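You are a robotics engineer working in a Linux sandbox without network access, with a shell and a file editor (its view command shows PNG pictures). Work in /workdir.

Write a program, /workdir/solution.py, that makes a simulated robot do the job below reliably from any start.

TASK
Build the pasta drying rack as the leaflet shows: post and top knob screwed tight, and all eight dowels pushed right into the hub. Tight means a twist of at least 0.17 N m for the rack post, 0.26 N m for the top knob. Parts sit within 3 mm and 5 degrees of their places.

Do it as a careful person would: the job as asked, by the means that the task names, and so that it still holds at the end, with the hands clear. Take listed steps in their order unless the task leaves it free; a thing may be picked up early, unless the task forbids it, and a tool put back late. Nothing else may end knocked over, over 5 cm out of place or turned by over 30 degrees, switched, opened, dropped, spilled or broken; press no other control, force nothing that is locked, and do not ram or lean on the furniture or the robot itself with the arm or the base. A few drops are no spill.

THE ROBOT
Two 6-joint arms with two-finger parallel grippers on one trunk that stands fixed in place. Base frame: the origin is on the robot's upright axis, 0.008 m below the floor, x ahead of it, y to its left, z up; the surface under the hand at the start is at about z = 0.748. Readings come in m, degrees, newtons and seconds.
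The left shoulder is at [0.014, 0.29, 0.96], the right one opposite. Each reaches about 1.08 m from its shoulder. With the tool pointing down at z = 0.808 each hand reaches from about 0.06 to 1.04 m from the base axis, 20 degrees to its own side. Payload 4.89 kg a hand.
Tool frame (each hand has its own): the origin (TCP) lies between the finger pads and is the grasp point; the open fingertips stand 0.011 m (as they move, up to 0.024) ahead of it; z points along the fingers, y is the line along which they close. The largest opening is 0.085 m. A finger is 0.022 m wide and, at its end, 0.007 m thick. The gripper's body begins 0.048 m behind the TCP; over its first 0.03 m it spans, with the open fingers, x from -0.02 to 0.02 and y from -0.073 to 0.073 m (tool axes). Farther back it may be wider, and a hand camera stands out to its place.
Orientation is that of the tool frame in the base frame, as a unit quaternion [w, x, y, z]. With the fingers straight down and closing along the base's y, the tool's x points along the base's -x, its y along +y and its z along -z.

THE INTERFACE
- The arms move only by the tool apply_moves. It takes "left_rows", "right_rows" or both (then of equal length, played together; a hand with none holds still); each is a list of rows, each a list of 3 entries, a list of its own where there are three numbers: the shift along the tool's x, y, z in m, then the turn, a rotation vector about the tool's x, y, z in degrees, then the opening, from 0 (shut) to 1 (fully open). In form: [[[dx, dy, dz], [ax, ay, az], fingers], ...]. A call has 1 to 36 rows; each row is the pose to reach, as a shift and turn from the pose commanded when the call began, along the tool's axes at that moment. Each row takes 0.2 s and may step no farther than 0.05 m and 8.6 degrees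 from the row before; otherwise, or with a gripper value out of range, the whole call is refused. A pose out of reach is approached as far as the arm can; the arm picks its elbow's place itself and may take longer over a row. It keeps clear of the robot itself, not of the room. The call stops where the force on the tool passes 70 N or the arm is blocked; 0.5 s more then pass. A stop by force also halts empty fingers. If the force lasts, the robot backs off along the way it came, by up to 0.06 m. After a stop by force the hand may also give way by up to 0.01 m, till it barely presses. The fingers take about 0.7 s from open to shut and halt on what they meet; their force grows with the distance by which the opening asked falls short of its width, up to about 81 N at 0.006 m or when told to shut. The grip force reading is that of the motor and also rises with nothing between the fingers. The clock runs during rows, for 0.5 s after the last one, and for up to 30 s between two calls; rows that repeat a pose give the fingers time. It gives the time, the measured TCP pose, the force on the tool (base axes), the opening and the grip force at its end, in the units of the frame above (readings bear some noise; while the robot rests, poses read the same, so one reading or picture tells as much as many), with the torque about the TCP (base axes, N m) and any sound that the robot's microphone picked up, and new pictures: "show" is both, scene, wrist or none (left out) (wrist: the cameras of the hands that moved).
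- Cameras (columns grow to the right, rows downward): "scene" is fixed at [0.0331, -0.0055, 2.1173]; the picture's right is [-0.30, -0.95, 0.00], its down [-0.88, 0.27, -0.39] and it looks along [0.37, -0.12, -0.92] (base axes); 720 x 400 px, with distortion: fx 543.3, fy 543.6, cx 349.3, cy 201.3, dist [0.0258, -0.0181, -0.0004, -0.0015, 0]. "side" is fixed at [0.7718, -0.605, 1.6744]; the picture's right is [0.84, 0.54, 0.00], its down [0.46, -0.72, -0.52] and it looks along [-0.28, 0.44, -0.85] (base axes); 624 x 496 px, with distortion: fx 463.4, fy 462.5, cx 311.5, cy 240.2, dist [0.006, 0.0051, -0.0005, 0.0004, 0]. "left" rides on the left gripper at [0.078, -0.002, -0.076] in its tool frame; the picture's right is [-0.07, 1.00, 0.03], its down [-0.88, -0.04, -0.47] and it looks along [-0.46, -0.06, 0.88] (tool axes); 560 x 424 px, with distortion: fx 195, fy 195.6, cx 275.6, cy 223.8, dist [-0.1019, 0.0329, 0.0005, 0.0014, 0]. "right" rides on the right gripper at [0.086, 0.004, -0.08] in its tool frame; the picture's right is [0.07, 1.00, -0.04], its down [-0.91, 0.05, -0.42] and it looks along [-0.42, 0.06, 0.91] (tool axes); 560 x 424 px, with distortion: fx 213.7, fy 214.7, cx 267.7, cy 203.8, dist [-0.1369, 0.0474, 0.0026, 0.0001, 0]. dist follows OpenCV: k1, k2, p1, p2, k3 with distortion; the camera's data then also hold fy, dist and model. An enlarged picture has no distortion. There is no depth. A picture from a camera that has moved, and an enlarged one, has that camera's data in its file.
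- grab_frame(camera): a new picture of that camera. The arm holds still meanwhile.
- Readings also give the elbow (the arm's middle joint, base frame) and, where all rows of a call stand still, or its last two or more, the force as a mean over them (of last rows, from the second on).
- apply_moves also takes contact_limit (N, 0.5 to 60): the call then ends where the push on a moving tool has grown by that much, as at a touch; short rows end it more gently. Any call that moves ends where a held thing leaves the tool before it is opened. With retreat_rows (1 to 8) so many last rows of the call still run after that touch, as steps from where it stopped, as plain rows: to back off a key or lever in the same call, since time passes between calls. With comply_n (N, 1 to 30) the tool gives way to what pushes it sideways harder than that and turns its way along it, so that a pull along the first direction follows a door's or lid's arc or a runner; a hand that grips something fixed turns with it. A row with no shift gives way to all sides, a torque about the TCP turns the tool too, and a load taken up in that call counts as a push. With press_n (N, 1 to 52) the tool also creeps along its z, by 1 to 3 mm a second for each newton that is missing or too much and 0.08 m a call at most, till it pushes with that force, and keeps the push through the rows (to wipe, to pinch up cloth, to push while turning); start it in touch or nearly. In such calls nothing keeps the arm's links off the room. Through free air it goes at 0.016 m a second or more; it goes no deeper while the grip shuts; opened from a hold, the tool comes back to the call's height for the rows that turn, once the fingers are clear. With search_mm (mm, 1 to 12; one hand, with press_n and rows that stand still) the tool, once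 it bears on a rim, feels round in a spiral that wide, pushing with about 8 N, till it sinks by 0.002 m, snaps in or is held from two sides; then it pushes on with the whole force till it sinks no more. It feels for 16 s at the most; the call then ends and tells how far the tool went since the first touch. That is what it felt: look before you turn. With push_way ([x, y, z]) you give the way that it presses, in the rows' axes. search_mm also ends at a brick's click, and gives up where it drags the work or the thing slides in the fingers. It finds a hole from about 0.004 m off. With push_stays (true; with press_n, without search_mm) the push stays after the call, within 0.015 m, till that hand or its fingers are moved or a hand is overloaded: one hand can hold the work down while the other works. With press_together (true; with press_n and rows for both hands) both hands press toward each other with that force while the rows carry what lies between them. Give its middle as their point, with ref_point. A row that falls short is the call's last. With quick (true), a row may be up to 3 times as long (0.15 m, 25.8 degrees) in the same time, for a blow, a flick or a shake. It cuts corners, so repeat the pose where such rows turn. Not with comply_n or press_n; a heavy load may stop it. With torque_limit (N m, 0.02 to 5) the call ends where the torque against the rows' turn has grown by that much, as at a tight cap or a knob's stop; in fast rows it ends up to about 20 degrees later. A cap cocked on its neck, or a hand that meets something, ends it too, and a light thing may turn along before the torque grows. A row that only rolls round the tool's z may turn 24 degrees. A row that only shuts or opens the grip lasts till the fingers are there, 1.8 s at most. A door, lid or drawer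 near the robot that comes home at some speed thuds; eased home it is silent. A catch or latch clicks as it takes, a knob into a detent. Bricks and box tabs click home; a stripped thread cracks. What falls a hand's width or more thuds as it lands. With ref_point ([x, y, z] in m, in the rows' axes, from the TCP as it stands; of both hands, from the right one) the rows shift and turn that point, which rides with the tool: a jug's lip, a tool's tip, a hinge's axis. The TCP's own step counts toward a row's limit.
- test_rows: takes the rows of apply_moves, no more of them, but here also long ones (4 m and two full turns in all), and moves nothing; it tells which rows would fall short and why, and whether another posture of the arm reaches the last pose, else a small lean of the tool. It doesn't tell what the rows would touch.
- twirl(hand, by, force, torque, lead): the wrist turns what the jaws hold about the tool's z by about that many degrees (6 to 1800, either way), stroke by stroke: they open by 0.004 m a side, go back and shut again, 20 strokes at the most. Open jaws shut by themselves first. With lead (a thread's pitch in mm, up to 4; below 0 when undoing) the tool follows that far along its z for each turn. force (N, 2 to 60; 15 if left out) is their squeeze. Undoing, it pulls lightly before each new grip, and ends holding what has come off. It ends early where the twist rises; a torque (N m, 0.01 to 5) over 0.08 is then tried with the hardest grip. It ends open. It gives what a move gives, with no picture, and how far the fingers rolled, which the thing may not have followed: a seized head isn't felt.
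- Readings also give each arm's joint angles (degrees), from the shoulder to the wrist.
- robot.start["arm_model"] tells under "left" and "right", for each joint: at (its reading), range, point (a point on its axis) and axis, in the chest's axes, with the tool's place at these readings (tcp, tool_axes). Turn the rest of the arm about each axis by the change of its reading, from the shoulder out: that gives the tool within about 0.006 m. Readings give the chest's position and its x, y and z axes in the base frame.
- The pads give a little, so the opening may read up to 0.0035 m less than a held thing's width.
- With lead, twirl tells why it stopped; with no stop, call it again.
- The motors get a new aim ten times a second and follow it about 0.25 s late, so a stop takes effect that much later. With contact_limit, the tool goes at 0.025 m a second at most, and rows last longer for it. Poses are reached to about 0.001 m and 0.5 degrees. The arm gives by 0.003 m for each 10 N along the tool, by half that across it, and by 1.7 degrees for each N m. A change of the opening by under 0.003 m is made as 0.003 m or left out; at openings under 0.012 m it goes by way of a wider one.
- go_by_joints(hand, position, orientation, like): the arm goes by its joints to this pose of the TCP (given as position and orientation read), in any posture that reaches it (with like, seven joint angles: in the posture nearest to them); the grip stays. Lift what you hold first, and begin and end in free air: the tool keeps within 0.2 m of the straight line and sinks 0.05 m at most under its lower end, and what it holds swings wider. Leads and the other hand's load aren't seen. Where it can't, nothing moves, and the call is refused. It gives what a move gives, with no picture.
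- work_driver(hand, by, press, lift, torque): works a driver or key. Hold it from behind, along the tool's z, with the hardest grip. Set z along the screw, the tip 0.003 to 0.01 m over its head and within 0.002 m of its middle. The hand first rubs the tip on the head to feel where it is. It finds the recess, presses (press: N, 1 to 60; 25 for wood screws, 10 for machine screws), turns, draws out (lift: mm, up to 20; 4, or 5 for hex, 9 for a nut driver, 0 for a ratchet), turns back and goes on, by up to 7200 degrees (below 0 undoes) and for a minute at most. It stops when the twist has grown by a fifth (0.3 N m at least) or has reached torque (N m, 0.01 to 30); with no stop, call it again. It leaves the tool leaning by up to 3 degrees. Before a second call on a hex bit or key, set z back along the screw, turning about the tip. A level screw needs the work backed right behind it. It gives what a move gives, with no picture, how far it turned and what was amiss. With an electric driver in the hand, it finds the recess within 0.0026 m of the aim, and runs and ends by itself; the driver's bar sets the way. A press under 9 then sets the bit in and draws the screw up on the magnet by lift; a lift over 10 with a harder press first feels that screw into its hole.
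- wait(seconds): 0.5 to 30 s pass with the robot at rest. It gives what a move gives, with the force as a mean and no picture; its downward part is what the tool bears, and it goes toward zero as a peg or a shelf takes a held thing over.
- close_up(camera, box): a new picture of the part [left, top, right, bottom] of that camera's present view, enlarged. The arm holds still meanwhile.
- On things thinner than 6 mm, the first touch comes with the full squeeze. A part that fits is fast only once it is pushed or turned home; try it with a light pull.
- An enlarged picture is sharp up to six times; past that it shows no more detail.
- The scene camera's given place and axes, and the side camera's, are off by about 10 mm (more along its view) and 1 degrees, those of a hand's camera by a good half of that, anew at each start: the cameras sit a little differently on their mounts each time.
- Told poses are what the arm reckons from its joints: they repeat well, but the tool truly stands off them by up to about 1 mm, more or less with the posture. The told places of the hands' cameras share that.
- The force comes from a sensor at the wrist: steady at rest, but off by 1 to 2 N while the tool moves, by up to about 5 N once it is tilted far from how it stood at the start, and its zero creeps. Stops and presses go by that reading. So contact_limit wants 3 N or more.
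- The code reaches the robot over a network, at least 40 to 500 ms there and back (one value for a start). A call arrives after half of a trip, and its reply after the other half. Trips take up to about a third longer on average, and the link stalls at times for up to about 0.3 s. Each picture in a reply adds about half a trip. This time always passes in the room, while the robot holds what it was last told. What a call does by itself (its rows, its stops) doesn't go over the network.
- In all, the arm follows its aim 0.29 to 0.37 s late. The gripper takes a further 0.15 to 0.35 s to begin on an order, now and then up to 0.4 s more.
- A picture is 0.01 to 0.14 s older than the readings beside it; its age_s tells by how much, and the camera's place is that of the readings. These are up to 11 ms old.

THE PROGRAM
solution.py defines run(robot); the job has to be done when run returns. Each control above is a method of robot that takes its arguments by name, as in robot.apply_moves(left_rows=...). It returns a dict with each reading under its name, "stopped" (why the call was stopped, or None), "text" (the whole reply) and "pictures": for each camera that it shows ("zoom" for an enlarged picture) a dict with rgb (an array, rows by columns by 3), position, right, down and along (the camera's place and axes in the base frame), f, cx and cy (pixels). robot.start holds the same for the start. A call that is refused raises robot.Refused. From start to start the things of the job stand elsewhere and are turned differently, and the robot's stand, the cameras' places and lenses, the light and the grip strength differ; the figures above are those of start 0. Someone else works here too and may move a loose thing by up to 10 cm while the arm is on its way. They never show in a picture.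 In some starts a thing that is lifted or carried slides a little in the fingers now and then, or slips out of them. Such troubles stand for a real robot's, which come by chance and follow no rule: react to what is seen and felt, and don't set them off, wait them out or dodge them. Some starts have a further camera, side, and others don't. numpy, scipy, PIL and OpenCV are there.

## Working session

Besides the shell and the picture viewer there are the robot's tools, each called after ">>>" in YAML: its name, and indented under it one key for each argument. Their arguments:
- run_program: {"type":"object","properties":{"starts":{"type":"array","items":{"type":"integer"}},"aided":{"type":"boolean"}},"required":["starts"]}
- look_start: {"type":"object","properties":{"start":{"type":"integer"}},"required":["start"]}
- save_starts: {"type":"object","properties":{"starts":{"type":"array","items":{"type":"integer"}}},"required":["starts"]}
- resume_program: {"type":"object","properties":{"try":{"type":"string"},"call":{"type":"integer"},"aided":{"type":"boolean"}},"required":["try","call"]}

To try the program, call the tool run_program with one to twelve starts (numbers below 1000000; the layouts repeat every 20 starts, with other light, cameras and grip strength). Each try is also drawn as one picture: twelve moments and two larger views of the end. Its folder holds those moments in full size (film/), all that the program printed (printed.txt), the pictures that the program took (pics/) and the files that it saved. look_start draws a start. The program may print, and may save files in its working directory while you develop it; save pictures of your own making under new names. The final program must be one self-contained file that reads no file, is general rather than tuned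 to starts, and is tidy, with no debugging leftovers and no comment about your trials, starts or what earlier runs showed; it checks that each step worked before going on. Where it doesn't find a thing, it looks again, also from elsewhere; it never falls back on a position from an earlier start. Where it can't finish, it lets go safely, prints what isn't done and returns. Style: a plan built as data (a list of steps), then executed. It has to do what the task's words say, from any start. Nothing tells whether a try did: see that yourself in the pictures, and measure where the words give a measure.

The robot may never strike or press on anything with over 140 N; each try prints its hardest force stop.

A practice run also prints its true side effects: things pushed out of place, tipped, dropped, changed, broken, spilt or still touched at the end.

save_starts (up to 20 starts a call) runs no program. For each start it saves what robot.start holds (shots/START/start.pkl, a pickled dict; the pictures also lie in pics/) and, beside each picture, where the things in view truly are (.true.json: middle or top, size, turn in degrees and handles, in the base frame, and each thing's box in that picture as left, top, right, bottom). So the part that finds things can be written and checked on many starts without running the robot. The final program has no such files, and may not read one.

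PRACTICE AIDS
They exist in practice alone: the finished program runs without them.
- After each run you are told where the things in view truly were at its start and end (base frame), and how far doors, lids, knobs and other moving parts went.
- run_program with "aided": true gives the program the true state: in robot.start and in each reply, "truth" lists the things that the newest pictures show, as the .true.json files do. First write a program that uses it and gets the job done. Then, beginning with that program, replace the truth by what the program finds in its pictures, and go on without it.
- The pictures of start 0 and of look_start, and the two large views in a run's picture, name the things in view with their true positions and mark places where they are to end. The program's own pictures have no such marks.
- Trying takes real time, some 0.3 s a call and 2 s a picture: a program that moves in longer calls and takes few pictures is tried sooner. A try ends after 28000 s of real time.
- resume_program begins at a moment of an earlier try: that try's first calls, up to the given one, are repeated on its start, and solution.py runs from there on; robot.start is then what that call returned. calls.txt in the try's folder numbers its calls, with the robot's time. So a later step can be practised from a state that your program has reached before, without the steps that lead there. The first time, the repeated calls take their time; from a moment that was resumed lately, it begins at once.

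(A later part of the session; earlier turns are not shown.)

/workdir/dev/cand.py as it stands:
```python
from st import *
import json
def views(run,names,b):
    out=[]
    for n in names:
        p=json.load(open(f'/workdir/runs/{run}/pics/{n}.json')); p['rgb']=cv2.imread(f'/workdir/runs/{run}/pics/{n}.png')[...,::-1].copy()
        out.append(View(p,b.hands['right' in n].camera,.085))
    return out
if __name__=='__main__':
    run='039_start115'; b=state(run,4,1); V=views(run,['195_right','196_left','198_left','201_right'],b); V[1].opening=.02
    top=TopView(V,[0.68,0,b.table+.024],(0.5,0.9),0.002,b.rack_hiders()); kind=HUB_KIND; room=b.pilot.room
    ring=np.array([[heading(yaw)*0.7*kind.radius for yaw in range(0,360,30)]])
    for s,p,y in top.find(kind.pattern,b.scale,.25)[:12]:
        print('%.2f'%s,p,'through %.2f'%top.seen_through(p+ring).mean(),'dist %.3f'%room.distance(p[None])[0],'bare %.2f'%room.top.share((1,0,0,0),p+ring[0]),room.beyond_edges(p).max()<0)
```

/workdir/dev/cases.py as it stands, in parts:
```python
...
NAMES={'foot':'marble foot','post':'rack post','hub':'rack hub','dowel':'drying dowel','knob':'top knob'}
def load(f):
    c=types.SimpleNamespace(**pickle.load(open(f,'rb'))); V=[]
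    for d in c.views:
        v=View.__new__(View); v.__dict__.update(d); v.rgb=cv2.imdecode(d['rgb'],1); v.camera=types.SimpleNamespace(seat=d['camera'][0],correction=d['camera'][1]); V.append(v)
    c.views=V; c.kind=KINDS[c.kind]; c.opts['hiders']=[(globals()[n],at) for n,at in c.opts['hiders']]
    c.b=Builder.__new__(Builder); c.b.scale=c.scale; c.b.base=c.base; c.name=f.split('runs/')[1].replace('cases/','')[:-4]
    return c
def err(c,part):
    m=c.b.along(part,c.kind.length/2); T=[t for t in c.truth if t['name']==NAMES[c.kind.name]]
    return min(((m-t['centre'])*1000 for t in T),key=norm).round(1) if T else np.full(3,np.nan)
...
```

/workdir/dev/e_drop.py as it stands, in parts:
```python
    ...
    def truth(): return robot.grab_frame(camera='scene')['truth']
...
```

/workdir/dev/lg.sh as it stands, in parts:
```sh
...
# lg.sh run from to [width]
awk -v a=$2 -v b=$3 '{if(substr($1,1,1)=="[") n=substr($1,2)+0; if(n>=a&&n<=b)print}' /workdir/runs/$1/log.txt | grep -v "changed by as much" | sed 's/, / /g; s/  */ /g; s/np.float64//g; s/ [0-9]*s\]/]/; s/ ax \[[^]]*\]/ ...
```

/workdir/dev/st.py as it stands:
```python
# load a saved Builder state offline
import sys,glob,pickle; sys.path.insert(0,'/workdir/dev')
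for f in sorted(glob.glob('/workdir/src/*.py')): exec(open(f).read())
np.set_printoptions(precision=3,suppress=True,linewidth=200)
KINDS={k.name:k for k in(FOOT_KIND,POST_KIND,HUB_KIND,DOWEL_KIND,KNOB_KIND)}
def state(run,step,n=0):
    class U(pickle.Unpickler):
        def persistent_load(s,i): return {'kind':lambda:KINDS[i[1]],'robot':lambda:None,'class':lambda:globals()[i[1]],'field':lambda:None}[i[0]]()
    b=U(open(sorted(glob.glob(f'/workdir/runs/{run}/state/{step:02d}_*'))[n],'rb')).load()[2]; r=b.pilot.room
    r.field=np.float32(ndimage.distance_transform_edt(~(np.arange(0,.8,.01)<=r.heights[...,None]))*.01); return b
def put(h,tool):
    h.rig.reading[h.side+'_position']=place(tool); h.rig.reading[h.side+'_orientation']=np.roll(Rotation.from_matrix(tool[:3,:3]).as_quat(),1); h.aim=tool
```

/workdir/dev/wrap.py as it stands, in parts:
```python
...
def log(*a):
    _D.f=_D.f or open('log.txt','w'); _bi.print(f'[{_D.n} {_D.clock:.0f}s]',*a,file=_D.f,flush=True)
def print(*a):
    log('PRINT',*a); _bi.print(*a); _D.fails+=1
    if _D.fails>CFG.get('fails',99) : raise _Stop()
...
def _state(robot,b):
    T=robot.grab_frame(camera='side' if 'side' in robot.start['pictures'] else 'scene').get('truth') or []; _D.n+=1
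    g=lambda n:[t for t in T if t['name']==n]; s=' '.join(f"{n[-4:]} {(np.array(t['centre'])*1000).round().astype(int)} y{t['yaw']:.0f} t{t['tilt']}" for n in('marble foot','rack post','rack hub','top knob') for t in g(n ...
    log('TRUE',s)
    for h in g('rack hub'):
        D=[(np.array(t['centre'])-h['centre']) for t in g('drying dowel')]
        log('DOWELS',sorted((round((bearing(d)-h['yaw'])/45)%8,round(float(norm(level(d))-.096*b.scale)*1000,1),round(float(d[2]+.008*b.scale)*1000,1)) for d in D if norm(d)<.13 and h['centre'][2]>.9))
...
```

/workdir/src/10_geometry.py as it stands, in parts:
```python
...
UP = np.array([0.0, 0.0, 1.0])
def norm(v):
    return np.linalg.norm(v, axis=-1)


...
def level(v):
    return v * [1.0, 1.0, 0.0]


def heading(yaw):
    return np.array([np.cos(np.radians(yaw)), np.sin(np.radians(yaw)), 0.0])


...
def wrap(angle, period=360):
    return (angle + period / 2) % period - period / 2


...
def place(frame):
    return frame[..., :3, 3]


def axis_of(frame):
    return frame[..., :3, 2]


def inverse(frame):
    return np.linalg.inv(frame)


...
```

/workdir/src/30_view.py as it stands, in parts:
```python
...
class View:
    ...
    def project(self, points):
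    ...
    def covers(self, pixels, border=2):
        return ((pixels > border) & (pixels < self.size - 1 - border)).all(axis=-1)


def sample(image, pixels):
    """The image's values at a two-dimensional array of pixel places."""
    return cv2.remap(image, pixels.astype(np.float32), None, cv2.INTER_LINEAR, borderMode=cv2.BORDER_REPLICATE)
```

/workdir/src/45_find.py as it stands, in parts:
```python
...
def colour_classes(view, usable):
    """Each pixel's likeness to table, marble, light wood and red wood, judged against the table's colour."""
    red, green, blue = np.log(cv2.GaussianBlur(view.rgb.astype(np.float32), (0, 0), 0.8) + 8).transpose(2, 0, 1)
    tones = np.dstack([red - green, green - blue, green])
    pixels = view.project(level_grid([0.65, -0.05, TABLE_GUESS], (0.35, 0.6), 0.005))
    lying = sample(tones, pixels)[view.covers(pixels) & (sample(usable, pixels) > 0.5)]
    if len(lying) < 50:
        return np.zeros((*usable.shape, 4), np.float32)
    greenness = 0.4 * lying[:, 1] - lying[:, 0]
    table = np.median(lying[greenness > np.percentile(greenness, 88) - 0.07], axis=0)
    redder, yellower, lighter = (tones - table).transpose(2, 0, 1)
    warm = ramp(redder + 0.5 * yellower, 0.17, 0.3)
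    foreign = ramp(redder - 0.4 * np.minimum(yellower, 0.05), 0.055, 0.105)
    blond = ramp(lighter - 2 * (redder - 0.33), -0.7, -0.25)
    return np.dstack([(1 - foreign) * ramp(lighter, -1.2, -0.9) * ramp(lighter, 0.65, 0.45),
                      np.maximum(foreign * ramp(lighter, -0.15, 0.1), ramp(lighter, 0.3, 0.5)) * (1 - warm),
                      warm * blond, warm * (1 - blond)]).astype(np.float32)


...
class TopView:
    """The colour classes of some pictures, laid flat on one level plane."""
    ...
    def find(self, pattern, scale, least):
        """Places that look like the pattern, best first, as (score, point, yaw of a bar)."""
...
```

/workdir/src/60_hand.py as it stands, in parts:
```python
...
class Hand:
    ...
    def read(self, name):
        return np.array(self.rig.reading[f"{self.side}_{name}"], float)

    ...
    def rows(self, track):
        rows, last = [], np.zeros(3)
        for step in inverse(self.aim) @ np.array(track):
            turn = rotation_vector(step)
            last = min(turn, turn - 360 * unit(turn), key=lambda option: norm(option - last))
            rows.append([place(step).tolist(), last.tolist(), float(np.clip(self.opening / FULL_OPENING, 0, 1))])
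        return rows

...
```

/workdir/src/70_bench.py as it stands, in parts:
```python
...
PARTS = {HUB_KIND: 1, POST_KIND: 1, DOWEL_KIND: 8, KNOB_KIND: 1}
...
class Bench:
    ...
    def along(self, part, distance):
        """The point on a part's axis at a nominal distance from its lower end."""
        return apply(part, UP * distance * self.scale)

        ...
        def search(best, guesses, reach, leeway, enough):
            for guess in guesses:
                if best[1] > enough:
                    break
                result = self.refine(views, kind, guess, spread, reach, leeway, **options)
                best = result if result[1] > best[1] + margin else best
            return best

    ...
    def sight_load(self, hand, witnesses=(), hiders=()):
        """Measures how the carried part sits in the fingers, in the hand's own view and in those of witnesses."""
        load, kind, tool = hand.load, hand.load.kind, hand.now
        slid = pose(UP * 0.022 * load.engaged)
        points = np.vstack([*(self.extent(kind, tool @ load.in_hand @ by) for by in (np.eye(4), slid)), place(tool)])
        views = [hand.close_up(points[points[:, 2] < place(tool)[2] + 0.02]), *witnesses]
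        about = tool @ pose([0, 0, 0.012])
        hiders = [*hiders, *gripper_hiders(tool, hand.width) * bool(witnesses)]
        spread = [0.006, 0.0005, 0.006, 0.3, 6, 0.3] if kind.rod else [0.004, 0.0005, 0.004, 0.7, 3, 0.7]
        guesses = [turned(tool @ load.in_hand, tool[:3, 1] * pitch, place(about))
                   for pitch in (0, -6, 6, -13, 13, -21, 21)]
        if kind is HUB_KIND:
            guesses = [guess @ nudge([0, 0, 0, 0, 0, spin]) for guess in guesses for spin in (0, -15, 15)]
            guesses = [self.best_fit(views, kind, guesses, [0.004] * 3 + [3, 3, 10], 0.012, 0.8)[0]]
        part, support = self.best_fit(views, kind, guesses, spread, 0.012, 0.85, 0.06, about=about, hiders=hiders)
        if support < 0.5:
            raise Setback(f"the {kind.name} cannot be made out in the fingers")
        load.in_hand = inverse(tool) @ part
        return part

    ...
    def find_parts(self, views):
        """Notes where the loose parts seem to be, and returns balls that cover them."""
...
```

View /workdir/viz/a.png

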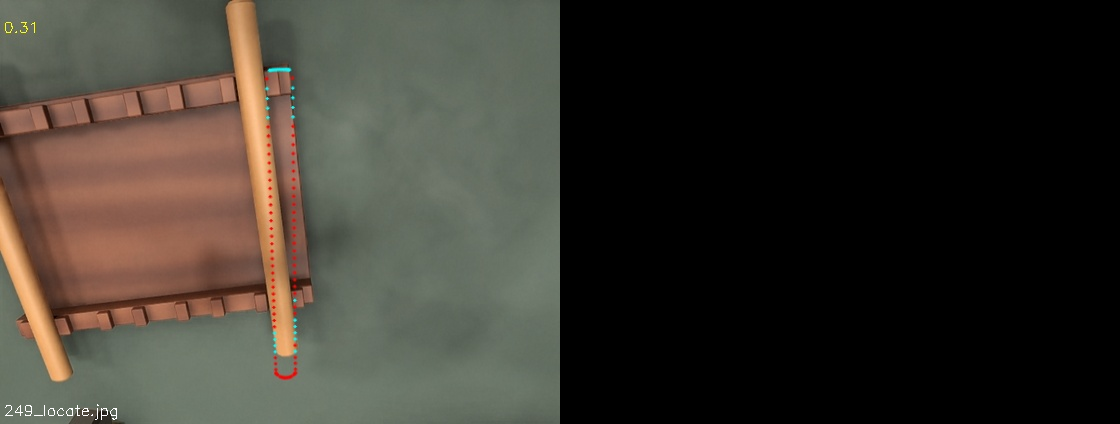

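```bash
cd /workdir && ls -d runs/*/cases | wc -l; ls runs/*/cases/*locate_dowel* | wc -l; cat > dev/t2.py <<'EOF'
from cases import *
c=load('/workdir/runs/043_start120/cases/0249_locate_dowel.pkl')
for t in c.truth: print(t['name'],t['centre'],t.get('size'),t.get('yaw'))
print(c.truth[0].keys())
EOF
cd dev; python3 t2.py; cat ../src/30_view.py
```

```text
27
205
marble foot [0.658, -0.196, 0.765] [0.184, 0.184, 0.035] 8.0
rack hub [0.659, -0.196, 1.032] [0.078, 0.078, 0.043] 85.0
drying dowel [0.656, 0.264, 0.774] [0.013, 0.013, 0.173] -134.0
drying dowel [0.626, 0.228, 0.774] [0.013, 0.013, 0.173] -134.0
drying dowel [0.595, 0.192, 0.774] [0.013, 0.013, 0.173] -134.0
drying dowel [0.558, 0.164, 0.774] [0.013, 0.013, 0.173] -134.0
drying dowel [0.439, -0.394, 0.774] [0.013, 0.013, 0.173] -71.0
drying dowel [0.591, -0.117, 1.022] [0.013, 0.013, 0.173] 40.0
drying dowel [0.737, -0.129, 1.022] [0.013, 0.013, 0.173] -49.0
drying dowel [0.484, -0.526, 0.774] [0.013, 0.013, 0.173] -71.0
rack post [0.658, -0.196, 0.917] [0.032, 0.032, 0.291] 180.0
top knob [0.631, -0.47, 0.766] [0.039, 0.039, 0.037] -22.0
dowel cradle [0.462, -0.46, 0.76] [0.179, 0.126, 0.025] -71.0
tumbler [0.577, -0.676, 0.794] [0.08, 0.078, 0.092] 122.0
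balsamic bottle [0.73, -0.597, 0.824] [0.05, 0.05, 0.151] 98.0
post cradle [0.447, -0.035, 0.764] [0.058, 0.158, 0.032] 18.0
dict_keys(['name', 'centre', 'size', 'yaw', 'tilt', 'foot_top_z'])

# ---------------------------------------------------------------- pictures

class Camera:
    """A hand camera: its lens, its told seat on the tool, and the correction found for that seat."""

    def __init__(self, picture, tool):
        self.wide = picture
        self.seat = inverse(tool) @ told_pose(picture)
        self.correction, self.calibrated = np.eye(4), False


def told_pose(picture):
    return pose(picture["position"], axes_along(np.array(picture["along"]), np.array(picture["right"])))


class View:
    """One picture of a hand camera, with the geometry to go between pixels and places."""

    def __init__(self, picture, camera, opening, told=None):
        self.rgb, self.camera, self.opening = picture["rgb"], camera, opening
        self.told = told_pose(picture) if told is None else told
        self.tool = self.told @ inverse(camera.seat)
        self.focal = np.array([picture["f"], picture.get("fy", picture["f"])])
        self.middle = np.array([picture["cx"], picture["cy"]])
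        self.size = np.array(self.rgb.shape[1::-1])
        self.distortion = picture.get("dist", np.zeros(5))

    @property
    def eye(self):
        return self.told @ self.camera.correction

    def project(self, points):
        local = apply(inverse(self.eye), points)
        flat = np.clip(local[..., :2] / np.maximum(local[..., 2:], 1e-4), -9, 9)
        x, y = flat[..., 0], flat[..., 1]
        k1, k2, p1, p2, k3 = self.distortion
        r2 = np.minimum(x * x + y * y, 4.0)
        gain = 1 + r2 * (k1 + r2 * (k2 + r2 * k3))
        bent = np.stack([x * gain + 2 * p1 * x * y + p2 * (r2 + 2 * x * x),
                         y * gain + 2 * p2 * x * y + p1 * (r2 + 2 * y * y)], axis=-1)
        return bent * self.focal + self.middle

    def covers(self, pixels, border=2):
        return ((pixels > border) & (pixels < self.size - 1 - border)).all(axis=-1)


def sample(image, pixels):
    """The image's values at a two-dimensional array of pixel places."""
    return cv2.remap(image, pixels.astype(np.float32), None, cv2.INTER_LINEAR, borderMode=cv2.BORDER_REPLICATE)
```

```bash
cd /workdir && cat > dev/col.py <<'EOF'
from cases import *
def tones(v,P):
    px=v.project(np.array(P))[None]; ok=v.covers(px)[0]
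    r,g,b=np.log(sample(v.rgb.astype(np.float32),px)[0][ok]+8).T
    return np.median(np.c_[r-g,g-b,g],axis=0)
def table(v):
    r,g,b=np.log(v.rgb[::3,::3].reshape(-1,3).astype(np.float32)+8).T; L=np.c_[r-g,g-b,g]; L=L[L[:,2]>3.6]
    gr=.4*L[:,1]-L[:,0]; return np.median(L[gr>np.percentile(gr,88)-.07],axis=0)
seen=set()
for d in sorted(glob.glob('/workdir/runs/*/cases'))[::-1]:
    st=d.split('start')[1].split('/')[0]
    if st in seen: continue
    out=[]
    for k in('dowel','post','hub','knob'):
        F=sorted(glob.glob(d+f'/*locate_{k}.pkl'))
        for f in F:
            c=load(f)
            if c.result[1]<.85: continue
            p=c.result[0]; v=c.views[0]; t=table(v)
            if k in('dowel','post'): P=[c.b.along(p,x) for x in np.linspace(.03,.13,20)]
            elif k=='hub': P=[c.b.along(p,.024)+heading(a)*.028 for a in range(0,360,20)]
            else: P=[c.b.along(p,.03 if p[2,2]>0 else 0)+heading(a)*.009 for a in range(0,360,20)]
            out.append(f'{k[0]} {(tones(v,P)-t).round(2)}')
            if k=='dowel':
                T=min((t_ for t_ in c.truth if t_['name']=='dowel cradle'),key=lambda t_:norm(t_['centre']-place(p)))
                P=[level(np.array(T['centre']))+UP*(c.base[2]+.008)+heading(T['yaw'])*x+heading(T['yaw']+90)*y for x in np.linspace(-.07,.07,30) for y in(-.03,0,.03)]
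                out.append(f'c {(tones(v,P)-t).round(2)}')
            break
    if len(out)>2: seen.add(st); print(st,t.round(2),*out)
EOF
cd dev; python3 col.py | sed 's/  */ /g'
```

```text
136 [-0.13 0.21 4.52] d [0.32 0.18 0.23] c [ 0.53 0.09 -0.23] p [0.38 0.18 0.33] h [ 0.55 -0.1 -0.3 ] k [0.35 0.15 0.23]
134 [-0.1 0.12 4.43] d [0.35 0.27 0.52] c [ 0.46 -0.03 -0.33] p [0.36 0.42 0.34] h [ 0.56 0.18 -0.16] k [0.4 0.33 0.37]
133 [-0.16 0.2 4.87] d [0.28 0.35 0.57] c [ 0.48 0.15 -0.33] p [0.3 0.23 0.21] h [ 0.59 0.21 -0.24] k [0.31 0.34 0.18]
132 [-0.17 0.15 4.65] d [0.33 0.32 0.17] c [ 0.46 0.01 -0.56] p [0.39 0.16 0.15] h [ 0.59 0.05 -0.24] k [0.38 0.14 0.31]
129 [-0.11 0. 4.62] d [0.29 0.29 0.12] c [ 0.43 0.05 -0.67] p [0.33 0.19 0.17] h [ 0.66 0.19 -0.49] k [0.37 0.31 0.2 ]
128 [-0.06 0.27 4.47] d [0.39 0.29 0.25] c [ 0.45 -0.02 -0.2 ] p [0.41 0.05 0.28] h [ 0.7 -0.07 -0.26] k [0.4 0.23 0.56]
127 [-0.18 0.12 4.96] d [0.35 0.15 0.05] c [ 0.39 0.12 -0.4 ] p [0.33 0.15 0.17] h [ 0.57 0.07 -0.31] k [0.41 0.26 0.27]
126 [-0.12 0.11 4.77] d [0.3 0.25 0.22] c [ 0.51 -0.02 -0.49] p [0.39 0.26 0.22] h [ 0.59 -0.01 -0.23] k [0.34 0.3 0.13]
124 [-0.14 0.04 4.57] d [0.29 0.22 0.3 ] c [ 0.47 0.03 -0.37] p [0.34 0.21 0.17] h [ 0.54 0.26 -0.4 ] k [0.41 0.23 0.06]
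122 [-0.05 0.05 4.67] d [0.35 0.11 0.16] c [ 0.4 -0.02 -0.33] p [0.3 0.22 0.23] h [ 0.41 0.21 -0.16] k [0.36 0.23 0.35]
120 [-0.08 0.11 4.74] d [0.36 0.22 0.44] c [ 0.39 0.04 -0.17] p [0.34 0.24 0.19] h [ 0.48 0.21 -0.18] k [0.27 0.29 0.57]
119 [-0.09 0.07 4.49] d [0.36 0.15 0.38] c [ 0.48 0.19 -0.31] p [0.31 0.27 0.28] h [ 0.58 0.19 -0.16] k [0.37 0.2 0.34]
118 [-0.08 0.18 4.26] d [0.41 0.18 0.21] c [ 0.49 -0.04 -0.31] p [0.29 0.29 0.45] h [ 0.51 0.21 -0.08] k [0.45 0.27 0.18]
117 [-0.08 0.1 4.69] d [0.25 0.24 0.27] c [ 0.37 0.07 -0.5 ] p [0.3 0.31 0.03] h [ 0.42 0.18 -0.29] k [0.31 0.15 0.29]
115 [-0.09 0.11 4.65] d [0.36 0.27 0.5 ] c [ 0.49 0.15 -0.2 ] p [0.3 0.16 0.5 ] h [ 0.48 0.09 -0.05] k [0.3 0.16 0.38]
111 [-0.05 0.28 5. ] d [0.4 0.13 0.11] c [ 0.5 0.19 -0.83] p [0.33 0.13 0.03] h [ 0.61 -0.02 -0.46] k [0.34 0.21 0.16]
105 [-0.13 0.12 4.47] d [0.32 0.22 0.35] c [ 0.39 0.16 -0.39] p [0.35 0.35 0.27] h [ 0.49 0.13 -0.23] k [0.32 0.42 0.27]
103 [-0.12 0.15 4.63] d [0.29 0.15 0.36] c [ 0.45 0.14 -0.4 ] p [0.29 0.25 0.17] h [ 0.45 0.04 -0.07] k [0.37 0.15 0.17]
101 [-0.08 0.11 4.45] d [0.33 0.26 0.55] c [ 0.49 0.14 -0.36] p [0.32 0.21 0.22] h [ 0.5 0.13 -0.14] k [0.39 0.27 0.27]
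112 [-0.09 0.09 4.95] d [0.29 0.14 0.17] c [ 0.45 -0.07 -0.25] k [0.2 0.08 0.51]
```

```bash
cd /workdir && cat runs/043_start120/pics/285_right.json | head -c 600; echo; cat > dev/near.py <<'EOF'
# offline: how good are the colour candidates in the near looks
from cases import *
import cand,st,os,re
def looks(kindname):
    for d in sorted(glob.glob('/workdir/runs/0[34]*/cases')):
        run=d.split('/')[-2]
        if int(run[:3])<39 or not os.path.exists(d+'/../state') or not glob.glob(d+'/../state/01*'): continue
        calls=[l.split() for l in open(d+'/../calls.txt') if 'grab_frame' in l or 'close_up' in l]
        pics=sorted((f[:-4] for f in os.listdir(d+'/../pics') if f.endswith('png') and not f.startswith('000')),key=lambda n:int(n.split('_')[0]))
        if len(calls)!=len(pics): print('skip',run); continue
        b=state(run,1); done=set()
        for f in sorted(glob.glob(d+f'/*locate_{kindname}.pkl')):
            n=int(f.split('/')[-1][:4]); w=[p for c,p in zip(calls,pics) if int(c[0])<n and p.endswith(('left','right'))][-1]
            if w in done: continue
            done.add(w); c=load(f); yield run,w,b,c,cand.views(run,[w],b)[0]
if __name__=='__main__':
    src=open('/workdir/src/45_find.py').read()
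    L=list(looks(sys.argv[1]))
    for var in sys.argv[2:]:
        exec(src.replace('-0.7, -0.25',var),st.__dict__); R=[]
        for run,w,b,c,v in L:
            kind=c.kind; T=[t for t in c.truth if t['name']==NAMES[kind.name] and t['centre'][2]<.85]
            g=c.b.along(c.guesses[0],kind.length/2)
            if not T: continue
            t=min(T,key=lambda t:norm(g-t['centre'])); point=level(np.array(t['centre']))+UP*(b.table+.024)
            if norm(point-g)>.1: continue
            top=st.TopView([v],point,.17+kind.length/2,.002,c.opts['hiders'])
            F=top.find(kind.pattern,b.scale,.1)
            def e(p,y,t):
                d=level(p-t['centre']); return (abs(d@heading(t['yaw']))*1000,abs(d@heading(t['yaw']+90))*1000-(kind.length-kind.pattern.length)*500*b.scale,abs(wrap(y-t['yaw']-90,180))) if kind.rod else (norm(d)*1000,0,0)
            s,p,y=min(F,key=lambda s:2*norm(s[1]-point)-s[0])
            false=max([s_ for s_,p_,y_ in F if all(e(p_,y_,t_)[0]>12 or e(p_,y_,t_)[2]>10 for t_ in T)],default=0)
            R.append((s,false,*e(p,y,t),run[-3:],w))
        A=np.array([r[:5] for r in R]); print(var,len(R),'score p0,5,50',np.percentile(A[:,0],[0,5,50]),'margin',np.percentile(A[:,0]-A[:,1],[0,5,50]),'err p50,95,100',np.percentile(np.abs(A[:,2:]),[50,95,100],axis=0).T.round(0).tolist())
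        print('   bad',[(r[5],r[6]) for r in R if r[2]>6 or abs(r[3])>12 or r[4]>4][:12])
EOF
cd dev; time python3 near.py dowel "-0.7, -0.25" "-0.7, 0.0" "-0.6, 0.1" "-0.45, 0.0"
```

```text
{"position": [0.3799, -0.398, 1.0043], "right": [-0.1676, 0.9859, 0.004], "down": [0.8855, 0.1488, 0.4403], "along": [0.4335, 0.0774, -0.8978], "f": 176.3, "cx": 274.1, "cy": 210.7, "fy": 176.3, "dist": [-0.1332, 0.0186, 0.0007, -0.0005, 0], "model": "radial", "age_s": 0.084}
-0.7, -0.25 158 score p0,5,50 [0.422 0.579 0.786] margin [-0.164  0.04   0.53 ] err p50,95,100 [[0.0, 3.0, 70.0], [1.0, 3.0, 50.0], [1.0, 2.0, 89.0]]
   bad [('103', '202_left'), ('120', '285_right'), ('120', '364_right'), ('120', '475_right'), ('120', '957_right'), ('132', '204_left')]
-0.7, 0.0 158 score p0,5,50 [0.409 0.575 0.769] margin [-0.109  0.231  0.563] err p50,95,100 [[0.0, 3.0, 46.0], [1.0, 3.0, 30.0], [1.0, 1.0, 7.0]]
   bad [('115', '625_left'), ('118', '237_left'), ('119', '534_left'), ('120', '475_right'), ('120', '957_right'), ('127', '521_left'), ('136', '469_left')]
-0.6, 0.1 158 score p0,5,50 [0.38  0.54  0.754] margin [-0.005  0.264  0.568] err p50,95,100 [[1.0, 41.0, 46.0], [1.0, 3.0, 30.0], [1.0, 2.0, 2.0]]
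   bad [('103', '441_right'), ('115', '299_right'), ('115', '625_left'), ('117', '347_left'), ('118', '183_left'), ('118', '237_left'), ('119', '534_left'), ('120', '475_right'), ('127', '521_left'), ('133', '513_left'), ('136', '469_left')]
-0.45, 0.0 158 score p0,5,50 [0.326 0.561 0.795] margin [0.027 0.264 0.607] err p50,95,100 [[1.0, 43.0, 46.0], [1.0, 4.0, 30.0], [1.0, 2.0, 2.0]]
   bad [('103', '441_right'), ('115', '299_right'), ('115', '625_left'), ('117', '347_left'), ('118', '183_left'), ('118', '237_left'), ('119', '534_left'), ('120', '475_right'), ('122', '269_right'), ('124', '623_left'), ('127', '189_right'), ('127', '521_left')]
real	3m48.795s
user	3m45.155s
sys	0m1.051s
```

```bash
cd /workdir/dev && cat > t2.py <<'EOF'
from cases import *
for f in sorted(glob.glob('/workdir/runs/0[34]*/cases/*locate_post.pkl')):
    c=load(f); p=c.result[0]
    g=max(c.guesses[:2],key=lambda g:axis_of(g)@axis_of(p))
    print(c.name,len(c.views),'%.2f'%c.result[1],(place(inverse(p)@g)*1000).round(),err(c,p))
EOF
python3 t2.py & (python3 near.py post "-0.7, -0.25" "-0.6, 0.05";  python3 near.py hub "-0.7, -0.25" "-0.6, 0.05";  python3 near.py knob "-0.7, -0.25" "-0.6, 0.05") ; wait
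```

```text
039_start101/0055_locate_post 1 0.97 [  1.   2. -13.] [ 1.1  0.2 -0.1]
039_start103/0055_locate_post 1 0.98 [-2.  3. -7.] [ 0.4  0.3 -1.1]
039_start105/0055_locate_post 1 1.00 [ 1.  3. 12.] [0.8 0.3 1. ]
039_start111/0056_locate_post 1 0.91 [-8.  4.  1.] [  2.9  -8.6 -11. ]
039_start115/0059_locate_post 1 0.99 [ -2.  -1. -13.] [ 0.2  0.8 -1.7]
039_start117/0055_locate_post 1 1.00 [  1.   1. -10.] [ 1.  -1.  -0.6]
039_start118/0059_locate_post 1 0.92 [  1.   4. -10.] [-0.   1.1  0.9]
039_start119/0057_locate_post 1 0.96 [ -2.  -1. -11.] [ 0.1  0.8 -0.8]
043_start120/0055_locate_post 1 0.98 [  1.   2. -15.] [-0.7  0.1 -0.8]
043_start122/0055_locate_post 1 0.95 [  1.   1. -13.] [-0.4 -0.5 -0.9]
043_start124/0056_locate_post 1 0.94 [-1.  2.  9.] [-0.8  0.4 -0.2]
043_start126/0056_locate_post 1 0.94 [ -1.   1. -10.] [-0.   0.4 -1.1]
043_start127/0056_locate_post 1 0.94 [1. 2. 6.] [-0.4 -0.2  0.3]
043_start128/0055_locate_post 1 0.95 [ 1. -1.  4.] [ 1.3 -0.9 -0.3]
043_start129/0055_locate_post 1 0.97 [  1.  -1. -13.] [0.2 0.  0.4]
043_start130/0056_locate_post 1 0.65 [ 4.  5. 29.] [  4.7 -15.4   2.5]
043_start130/0058_locate_post 2 0.70 [ -1.   3. -32.] [-9.5 31.7  2. ]
043_start130/0104_locate_post 1 0.45 [ -2.   2. -30.] [-8.  25.8  2.3]
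043_start130/0106_locate_post 2 0.62 [ -2.   2. -36.] [-9.7 32.   1.8]
043_start132/0057_locate_post 1 0.98 [  1.   0. -17.] [ 0.6 -0.7  0.1]
043_start133/0057_locate_post 1 0.94 [1. 3. 9.] [-0.2 -0.9 -2.2]
043_start134/0058_locate_post 1 0.94 [  0.   2. -10.] [ 0.2 -0.1 -1.7]
043_start136/0059_locate_post 1 0.92 [  1.   2. -13.] [0.2 1.2 0.5]
-0.7, -0.25 21 score p0,5,50 [0.58  0.589 0.723] margin [0.31  0.328 0.44 ] err p50,95,100 [[3.0, 5.0, 5.0], [10.0, 16.0, 20.0], [1.0, 2.0, 2.0]]
   bad [('101', '068_right'), ('115', '074_left'), ('120', '068_right'), ('122', '067_right'), ('129', '068_right'), ('132', '068_right'), ('136', '075_left')]
-0.6, 0.05 21 score p0,5,50 [0.399 0.491 0.683] margin [0.218 0.299 0.433] err p50,95,100 [[4.0, 6.0, 6.0], [10.0, 15.0, 16.0], [1.0, 2.0, 2.0]]
   bad [('103', '069_left'), ('115', '074_left'), ('119', '070_left'), ('122', '067_right'), ('124', '069_left'), ('126', '068_left'), ('129', '068_right'), ('132', '068_right'), ('133', '071_left'), ('136', '075_left')]
-0.7, -0.25 23 score p0,5,50 [0.58  0.741 0.822] margin [0.    0.289 0.472] err p50,95,100 [[2.0, 6.0, 14.0], [0.0, 0.0, 0.0], [0.0, 0.0, 0.0]]
   bad [('115', '258_left')]
-0.6, 0.05 23 score p0,5,50 [0.595 0.821 0.886] margin [0.    0.325 0.515] err p50,95,100 [[2.0, 6.0, 14.0], [0.0, 0.0, 0.0], [0.0, 0.0, 0.0]]
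   bad [('115', '258_left')]
-0.7, -0.25 59 score p0,5,50 [0.488 0.764 0.941] margin [0.142 0.423 0.614] err p50,95,100 [[1.0, 1.0, 1.0], [0.0, 0.0, 0.0], [0.0, 0.0, 0.0]]
   bad []
-0.6, 0.05 59 score p0,5,50 [0.488 0.653 0.919] margin [0.154 0.368 0.629] err p50,95,100 [[1.0, 1.0, 3.0], [0.0, 0.0, 0.0], [0.0, 0.0, 0.0]]
   bad []
```

```bash
cd /workdir/dev && cat > far.py <<'EOF'
# offline: how good are the spots from the first overview
from cases import *
import cand,st,os
src=open('/workdir/src/45_find.py').read()
for var in sys.argv[1:]:
    exec(src.replace('-0.7, -0.25',var),st.__dict__); bad=[]; E=[]
    for d in sorted(glob.glob('/workdir/runs/0[34]*/cases')):
        run=d.split('/')[-2]
        if int(run[:3])<39 or not glob.glob(d+'/../state/01*'): continue
        calls=[l.split() for l in open(d+'/../calls.txt') if 'grab_frame' in l or 'close_up' in l]
        pics=sorted((f[:-4] for f in os.listdir(d+'/../pics') if f.endswith('png') and not f.startswith('000')),key=lambda n:int(n.split('_')[0]))
        b=state(run,1); n=int(glob.glob(d+'/../state/01*')[0].split('_')[-1][:-4]); c=load(sorted(glob.glob(d+'/*'))[0])
        V=cand.views(run,['000_left','000_right']+[p for k,p in zip(calls,pics) if int(k[0])<=n and p.endswith(('left','right'))],b)
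        for tag,W in(('all',V),('four',V[2:6])):
            b.find_parts(W)
            for kind in PARTS:
                for t in c.truth:
                    if t['name']==NAMES[kind.name]:
                        e=min([norm(level(p-t['centre'])) for p,y in b.spots[kind]],default=9)
                        if e>(.045 if kind.name=='post' else .02): bad.append((run[-3:],tag,kind.name,round(e*1000)))
    print(var,len(bad),bad)
EOF
(python3 far.py "-0.7, -0.25" "-0.7, 0.0" & python3 far.py "-0.6, 0.05" "-0.75, 0.1"; wait) | sed "s/'//g; s/, / /g"
```

```text
Still running in the background as job /tmp/bash_jobs.1000/9feb3c7520d9 (pid 10262).
```

```bash
cd /workdir && grep "trace\|pushed\|DOWELS\|load dowel" runs/043_start127/log.txt | sed 's/, / /g; s/  */ /g; s/ [0-9]*s\]/]/; s/ ax \[[^]]*\]//; s/ true yaw [-0-9.]*//; s/\[ /[/g; s/at \[[^]]*\]//' | cut -c1-210 | head -48; grep -m2 fetched runs/043_start127/log.txt; cat /tmp/bash_jobs.1000/9feb3c7520d9/stdout
```

```text
[74] DOWELS []
[120] DOWELS []
[138] DOWELS []
[169] load dowel  sup 0.97 err [0.4 0.3 0.9] tilt 90 in_hand [-78.168 -0.7 69.001] [0.838 0.008 -0.546]
[189] trace 2:0 6:0 9:0 10:5 11:9 11:15 11:23 11:28 11:31 11:32w 13:36w 14:37 17:33 19:40 21:39w 21:46 21:50
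[189] pushed 20.9 of 22.3 sliding 39 home True
[191] load dowel  sup 0.94 err [0.5 -0.2 0.2] tilt 90 in_hand [-78.444 -0.454 68.384] [0.843 0.005 -0.538]
[194] DOWELS [(7 1.6 0.5)]
[217] load dowel  sup 0.98 err [0. -0.1 0.3] tilt 90 in_hand [-78.62 -0.801 68.95 ] [0.837 0.009 -0.547]
[239] trace 3:-0 6:-0 9:-0 10:3 11:8 11:13 11:21 11:26 11:31 12:32w 12:39 15:34w 17:38 20:36 22:41 22:46 23:50
[239] pushed 22.3 of 22.6 sliding 38 home True
[241] load dowel  sup 0.96 err [-0.2 0.1 0.2] tilt 90 in_hand [-79.168 -0.414 67.86 ] [0.847 0.007 -0.532]
[244] DOWELS [(1 1.0 0.5) (7 2.4 0.5)]
[267] load dowel  sup 1.00 err [0.3 -0.1 0.9] tilt 90 in_hand [-78.224 -0.116 68.158] [0.84 0. -0.543]
[293] trace 4:1 6:0 9:0 11:4 12:8 12:13 12:21 12:29 11:30 12:33w 13:37w 15:36w 18:37 20:40 21:47 23:45w 23:48 24:52 24:52 25:53 25:57
[293] pushed 24.5 of 23.2 sliding 45 home True
[295] load dowel  sup 0.98 err [0.7 0.4 0.5] tilt 90 in_hand [-79.087 -0.18 67.273] [0.85 0.001 -0.527]
[298] DOWELS [(1 1.9 1.5) (3 -0.3 0.5) (7 2.8 1.5)]
[321] load dowel  sup 0.98 err [0.5 0. 0.9] tilt 90 in_hand [-84.846 -0.222 56.007] [0.906 0.003 -0.423]
[348] trace 3:-0 6:1 9:-0 11:4 12:8 11:11 12:17 12:25 11:28 11:31 12:33w 13:39 14:40w 17:41 19:41 20:46 22:48w 22:52 23:56 23:56 24:57 24:57 25:62
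[348] pushed 24.2 of 23.1 sliding 48 home True
[350] load dowel  sup 0.95 err [0.2 -0.2 0.6] tilt 90 in_hand [-85.109 -0.629 55.535] [0.911 0.003 -0.413]
[353] DOWELS [(1 1.4 3.5) (3 -0.3 1.5) (5 -1.2 -0.5) (7 2.3 -1.5)]
[386] load dowel  sup 0.83 err [-0.1 -0.1 0.3] tilt 90 in_hand [-77.59 -0.447 68.211] [0.836 0.009 -0.548]
[407] trace 3:-0 6:-0 9:-0 11:6 11:10 11:17 11:21 11:28 11:29 12:33 12:34w 13:35w 15:35 18:34 21:40 21:41 21:45 21:49
[407] pushed 20.9 of 22.8 sliding 35 home True
[409] load dowel  sup 0.77 err [-0.4 -0.4 -0.3] tilt 91 in_hand [-77.923 -0.535 68.118] [0.839 0.006 -0.544]
[412] DOWELS [(1 1.5 -0.5) (2 2.4 0.5) (3 -0.5 0.5) (5 -0.5 4.5) (7 2.5 0.5)]
[434] load dowel  sup 0.81 err [-0.6 0.4 0.8] tilt 90 in_hand [-78.401 -0.266 68.115] [0.839 0.005 -0.544]
[455] trace 3:-0 7:-0 9:-0 11:3 12:9 12:14 12:20 12:25 12:29 12:32 12:34w 12:37w 13:40w 15:34w 20:40 20:45 23:43w 24:50
[455] pushed 22.9 of 23.1 sliding 34 home True
[457] load dowel  sup 0.80 err [-0.3 0.3 -0.1] tilt 91 in_hand [-78.436 -0.291 68.116] [0.841 0.007 -0.542]
[460] DOWELS [(1 1.5 2.5) (2 1.7 1.5) (3 -0.5 0.5) (4 0.3 0.5) (5 0.5 0.5) (7 3.5 -0.5)]
[484] load dowel  sup 0.90 err [-0.4 0.3 0.4] tilt 90 in_hand [-77.266 -0.112 68.719] [0.837 0.001 -0.548]
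[507] trace 3:1 6:1 10:0 11:5 11:7 11:10 11:19 11:23 11:28 11:33 11:35w 13:40 15:37w 19:36 21:36 23:42 22:45 23:48
[507] pushed 22.1 of 23.2 sliding 37 home True
[509] load dowel  sup 0.89 err [-0.3 -0. 0. ] tilt 91 in_hand [-77.314 -0.288 69.03 ] [0.837 0.004 -0.547]
[512] DOWELS [(1 1.5 0.5) (2 2.4 1.5) (3 0.5 2.5) (4 1.0 1.5) (5 0.5 -0.5) (6 1.0 0.5) (7 2.5 -4.5)]
[540] load dowel  sup 0.83 err [-0.2 0.2 0.4] tilt 90 in_hand [-79.011 -0.075 68.23 ] [0.839 0.003 -0.545]
[564] trace 3:-0 6:-0 9:0 11:4 11:7 11:11 11:19 11:24 12:28 12:32 12:34w 12:35w 14:34w 17:37 20:35 22:42 23:43 24:46 25:51
[564] pushed 23.8 of 23.3 sliding 37 home True
[566] load dowel  sup 0.84 err [0.2 0.2 0.5] tilt 91 in_hand [-78.891 -0.444 68.367] [0.84 0.004 -0.542]
[569] DOWELS [(0 -0.4 0.5) (1 1.5 -1.5) (2 2.4 -1.5) (3 0.5 2.5) (4 1.0 4.5) (5 -0.5 2.5) (6 1.0 2.5) (7 2.5 -3.5)]
[572] DOWELS [(0 -0.4 2.5) (1 1.5 -0.5) (2 2.4 -1.5) (3 0.5 0.5) (4 1.7 1.5) (5 0.6 1.5) (6 1.0 2.5) (7 2.5 -2.5)]
[597] DOWELS [(0 0.3 2.5) (1 1.5 -0.5) (2 2.4 -1.5) (3 0.5 0.5) (4 0.3 1.5) (5 -0.4 0.5) (6 1.0 2.5) (7 2.5 -2.5)]
[654] DOWELS [(0 -0.3 1.5) (1 1.7 -0.5) (2 2.4 -1.5) (3 -0.2 0.5) (4 1.0 1.5) (5 0.1 0.5) (6 0.5 2.5) (7 2.7 -2.5)]
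[44 115s] fetched right w 0.0332 in_hand [-5.     0.    30.279] [ 0.34 -0.   -0.94]
[63 164s] fetched left w 0.0276 in_hand [68.105  0.    56.712] [-0.818 -0.    -0.575]
```

```bash
cd /workdir && cat > dev/t2.py <<'EOF'
import glob,re,ast,numpy as np
for f in sorted(glob.glob('runs/039*/log.txt')+glob.glob('runs/043*/log.txt')):
    L=open(f).read().split('\n'); last=None; have=set(); rows=[]; hist={}
    for l in L:
        if 'trace' in l: F=l.split()[-1].split(':')[-1]
        m=re.search(r'pushed (\S+) of (\S+) sliding (\S+)',l)
        if m: last=(float(m[1])-float(m[2]),m[3])
        if 'DOWELS' in l:
            D=ast.literal_eval(l.split('DOWELS')[1].strip())
            for h,r,_ in D:
                hist.setdefault(h,[]).append(r)
                if h not in have: have.add(h); rows.append((h,last))
    print(f[-11:-8],' '.join('%.1f/%s>%.1f'%(a[0],a[1],np.mean(hist[h])) for h,a in rows if a))
EOF
python3 dev/t2.py; cat /tmp/bash_jobs.1000/9feb3c7520d9/stdout
```

```text
101 -0.3/12>-0.2 0.1/11>-0.1 0.7/10>-0.3 1.0/9>-0.1 0.4/10>-0.3 1.0/11>-0.3 0.6/9>-0.1 1.0/13>0.1
103 0.7/32>-0.0 1.0/25>0.0 0.9/24>0.0 0.6/19>-0.2 0.7/24>-0.3 1.3/29>-0.2 0.6/21>-0.0 1.0/36>0.4
105 0.1/10>-0.4 0.3/12>-0.1 0.0/12>0.1 0.6/15>-0.2 0.3/11>-0.1 0.3/11>-0.2 0.5/15>-0.1 -0.2/10>-0.2
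111 0.6/34>-0.3 1.1/36>-0.0 1.1/31>0.3 0.6/22>0.0 0.5/27>0.1 0.4/29>-0.2 0.4/38>-0.3 0.7/27>0.2
115 0.3/18>-0.2 0.5/34>-0.2 1.0/26>0.0 0.7/18>-0.1 1.1/28>-0.4 1.0/29>-0.2 0.1/16>0.0 0.4/18>-0.3
117 0.3/29>-0.0 0.9/29>0.1 0.6/37>0.1 -10.3/2>2.7 0.4/26>0.0 0.3/22>-0.0 0.8/27>0.1 0.9/37>-0.3
118 0.5/38>0.2 0.5/38>0.2 0.1/36>0.7 0.2/42>-0.0 0.8/37>0.0 0.8/40>0.0 0.4/42>-0.3 0.7/34>-0.1
119 0.5/27>-0.1 1.2/31>-0.0 0.5/32>-0.1 0.3/35>-0.0 0.2/25>-0.4 1.0/42>-0.3 0.6/36>0.0 0.5/29>-0.3
120 0.2/10>-0.2 0.4/8>-0.0 0.6/10>-0.0 1.2/10>-0.1 0.0/7>-0.1 -0.1/7>-0.2 -0.2/9>-0.1
122 0.1/13>-0.0 -0.1/21>0.1 0.0/17>-0.1 0.2/15>-0.3 0.0/13>0.0 0.4/14>-0.2 0.1/14>-0.1 0.9/15>0.2
124 0.9/21>-0.4 1.3/20>-0.2 0.4/22>-0.2 0.5/19>-0.2 0.1/26>-0.1 1.0/21>-0.2 0.1/24>-0.1 0.1/23>-0.5
126 0.0/25>-0.2 -0.1/25>-0.5 0.3/32>0.0 0.9/28>-0.1 0.4/21>-0.1 0.4/18>-0.3 0.3/22>0.1 0.3/24>-0.3
127 -1.4/39>2.5 -0.3/38>1.5 1.3/45>0.0 1.1/48>-0.1 -1.9/35>2.3 -0.2/34>0.9 -1.1/37>0.9 0.5/37>-0.2
128 0.7/41>-0.2 1.2/36>-0.3 0.3/45>-0.3 0.6/38>-0.4 0.6/36>-0.3 0.5/37>-0.6 0.5/31>-0.7 0.2/40>-0.3
129 -0.2/9>-0.0 -0.2/11>-0.0 0.8/8>-0.0 0.2/9>-0.3 0.1/8>-0.2 0.5/8>-0.0 0.5/8>0.0 0.3/7>-0.3
130 
132 0.3/8>-0.3 0.5/10>-0.1 0.8/10>-0.1 -0.2/8>-0.2 0.2/10>-0.1 0.2/7>-0.3 0.2/7>-0.2 0.6/12>-0.3
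133 0.4/16>-0.1 0.3/11>-0.1 0.8/15>-0.1 0.3/10>-0.4 0.6/11>-0.0 0.0/18>-0.2 0.6/11>-0.1 0.0/10>-0.1
134 -0.1/21>-0.0 0.1/16>-0.2 -0.1/12>-0.1 -0.1/16>-0.1 0.3/15>-0.2 0.6/14>-0.1 0.1/13>-0.1 0.4/10>-0.2
136 0.1/16>-0.0 0.3/17>-0.3 0.6/18>-0.2 0.1/18>-0.2 0.1/14>-0.2 0.3/17>-0.1 0.3/18>0.2 0.0/15>0.0
```

```bash
cd /workdir && cat > dev/ends.py <<'EOF'
import glob,pickle,sys,numpy as np
for d in sorted(sum((glob.glob(f'/workdir/runs/{a}*/cases') for a in sys.argv[1:]),[])):
    T=pickle.load(open(sorted(glob.glob(d+'/*'))[-1],'rb'))['truth']
    H=[t for t in T if t['name']=='rack hub'][0]; D=np.array([np.array(t['centre'])-H['centre'] for t in T if t['name']=='drying dowel'])*1000; D=D[np.linalg.norm(D,axis=1)<130]
    if len(D)<3: continue
    a=np.arctan2(D[:,1],D[:,0]); m=np.angle(np.exp(8j*a).mean())/8; e=np.angle(np.exp(8j*(a-m)))/8*np.hypot(D[:,0],D[:,1]); o=np.argsort(a)
    A=np.c_[D[:,:2],np.ones(len(D))]; k=np.linalg.lstsq(A,D[:,2],rcond=None)[0]
    print(d[-9:-6],'side',e[o].round().astype(int),'up',(D[:,2]-A@k)[o].round().astype(int),'tilt %.1f'%np.degrees(np.hypot(*k[:2])),'mean z %.1f'%k[2])
EOF
python3 dev/ends.py 039 043; cat /tmp/bash_jobs.1000/9feb3c7520d9/stdout; grep "trace" runs/043_start128/log.txt | cut -c1-200
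```

```text
101 side [ 0 -1 -1 -1  1  0  0  1] up [ 2 -2  1  0  0  1 -1 -1] tilt 0.5 mean z -8.1
103 side [ 0  2  0  1 -1  0 -1  1] up [ 0  1  0  0 -1  1  0 -1] tilt 0.4 mean z -7.3
105 side [ 0  0  0  0 -1  0  0  0] up [-1  0 -1  1 -1  0 -1  2] tilt 0.1 mean z -9.1
111 side [-1  0  0  0  1  0  0 -1] up [ 1 -1  1  0  1 -1  1 -1] tilt 0.2 mean z -8.3
115 side [ 0  0  1  1  0 -1 -1 -1] up [-1  1 -2  1 -1  0 -1  0] tilt 0.1 mean z -8.4
117 side [-4  1  1  2  0  1 -1  1] up [ 1 -1  1  0  0 -1  1 -1] tilt 0.2 mean z -7.3
118 side [ 0  0  1 -1  1 -1  0  0] up [-1  1 -1  0 -1  2 -1  1] tilt 0.3 mean z -8.0
119 side [ 0  1  0  0  0  0 -1  1] up [ 0  0  0  0  1 -2  1  0] tilt 0.4 mean z -9.3
120 side [ 2  0  1 -1 -1 -2 -1] up [0 0 0 0 0 1 0] tilt 1.3 mean z -11.8
122 side [-1  0 -1  0 -1  1 -1  1] up [ 0 -1  1 -1  1 -2  2 -1] tilt 0.3 mean z -8.6
124 side [ 0  1  1  1 -1  1 -3  0] up [-2  2 -1  1 -1  1 -2  2] tilt 0.4 mean z -9.0
126 side [ 0  0  0  0  0  0 -1  0] up [ 0  1 -1  1  0  1 -1  1] tilt 0.4 mean z -8.1
127 side [ 0 -1  1 -2  0  1  1  0] up [-1  0  1 -1  1 -3  3  0] tilt 0.5 mean z -7.1
128 side [ 1  0  1 -3  1 -2  2  0] up [ 0  0  0  0  0 -1  1  0] tilt 0.6 mean z -8.5
129 side [0 1 0 0 0 0 0 0] up [-1  1 -1  1 -1  1 -1  1] tilt 0.3 mean z -8.2
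132 side [0 0 0 0 0 0 1 0] up [ 1 -1  0  0  1 -1  1 -1] tilt 0.2 mean z -7.8
133 side [ 0  1  0  1  1  1  0 -1] up [ 1 -1  1 -1  1 -1  1 -1] tilt 0.4 mean z -8.5
134 side [0 0 0 0 0 0 0 0] up [-1  0  0  0  0  0 -1  1] tilt 0.3 mean z -8.6
136 side [ 0  0  0  0  0 -1  0  0] up [ 0  0  0  0  0  1 -2  1] tilt 0.3 mean z -9.6
[209 431s]   trace 3:1 5:0 8:1 11:4 11:8 11:17 11:23 11:28 11:31 12:33w 13:37w 15:37 18:34 20:36 22:41 24:40 26:45 28:47 30:47
[240 479s]   trace 3:0 6:-0 9:1 12:0 15:1 18:0 21:0 22:6 22:9 23:19 24:21 24:27 23:28 24:31 23:34 23:38 23:42 23:45 24:52
[290 569s]   trace 3:-1 5:-0 9:-0 11:0 11:7 11:10 11:14 12:22 12:28 11:31 12:32w 15:33 18:33 21:33 24:36 24:43 23:45 24:48 26:49
[342 664s]   trace 3:-0 6:0 9:0 11:6 12:10 12:15 11:22 12:29 12:31 13:29w 15:35 17:32w 19:37 21:32w 24:38 24:38 26:38 30:37
[375 720s]   trace 3:0 6:0 8:1 12:1 13:8 13:11 13:17 13:24 13:29 13:32 13:33w 15:39w 16:41 18:39w 20:46 20:45w 21:49 21:53 22:54 23:56 23:59
[422 808s]   trace 3:0 6:-0 9:-0 11:3 12:8 12:14 12:18 12:25 11:30 11:32 13:32w 15:39 17:35w 20:39 22:35w 25:39 27:40 30:40
[450 856s]   trace 3:0 7:0 9:1 12:1 13:5 13:11 14:17 14:24 14:25 14:30 14:32w 15:35w 16:36w 17:38 20:37 23:40 24:43 24:50
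[508 962s]   trace 3:-0 6:0 9:0 11:5 11:11 11:18 11:26 11:30 12:31w 12:34w 14:34w 16:36 18:35 22:35 24:39 25:43 25:48
[558 1051s]   trace 3:-0 6:-0 10:-0 12:4 12:7 12:13 12:19 12:27 12:31 12:33w 13:37 15:34w 17:37 20:36 23:37 24:42 26:44 28:46 31:46
[585 1093s]   trace 3:0 6:-0 9:0 12:0 15:0 18:0 21:0 22:7 22:13 22:21 23:29 23:30 23:32 23:34 23:38 23:44 23:47
[629 1182s]   trace 3:0 6:0 9:0 11:6 11:11 11:18 11:23 11:30 13:27w 15:31 18:31 20:31 23:31 25:36 25:41
[680 1272s]   trace 4:0 6:-0 9:-0 11:5 11:9 12:16 12:24 12:28 12:31 12:34w 13:36w 15:36 16:40 19:38 22:36 23:45 24:48 26:48 28:49 31:49
[707 1314s]   trace 3:0 6:-0 9:0 12:0 15:0 18:-0 21:-0 22:6 22:11 22:19 22:29 22:30 22:36 23:40 23:44 23:47 23:49
```

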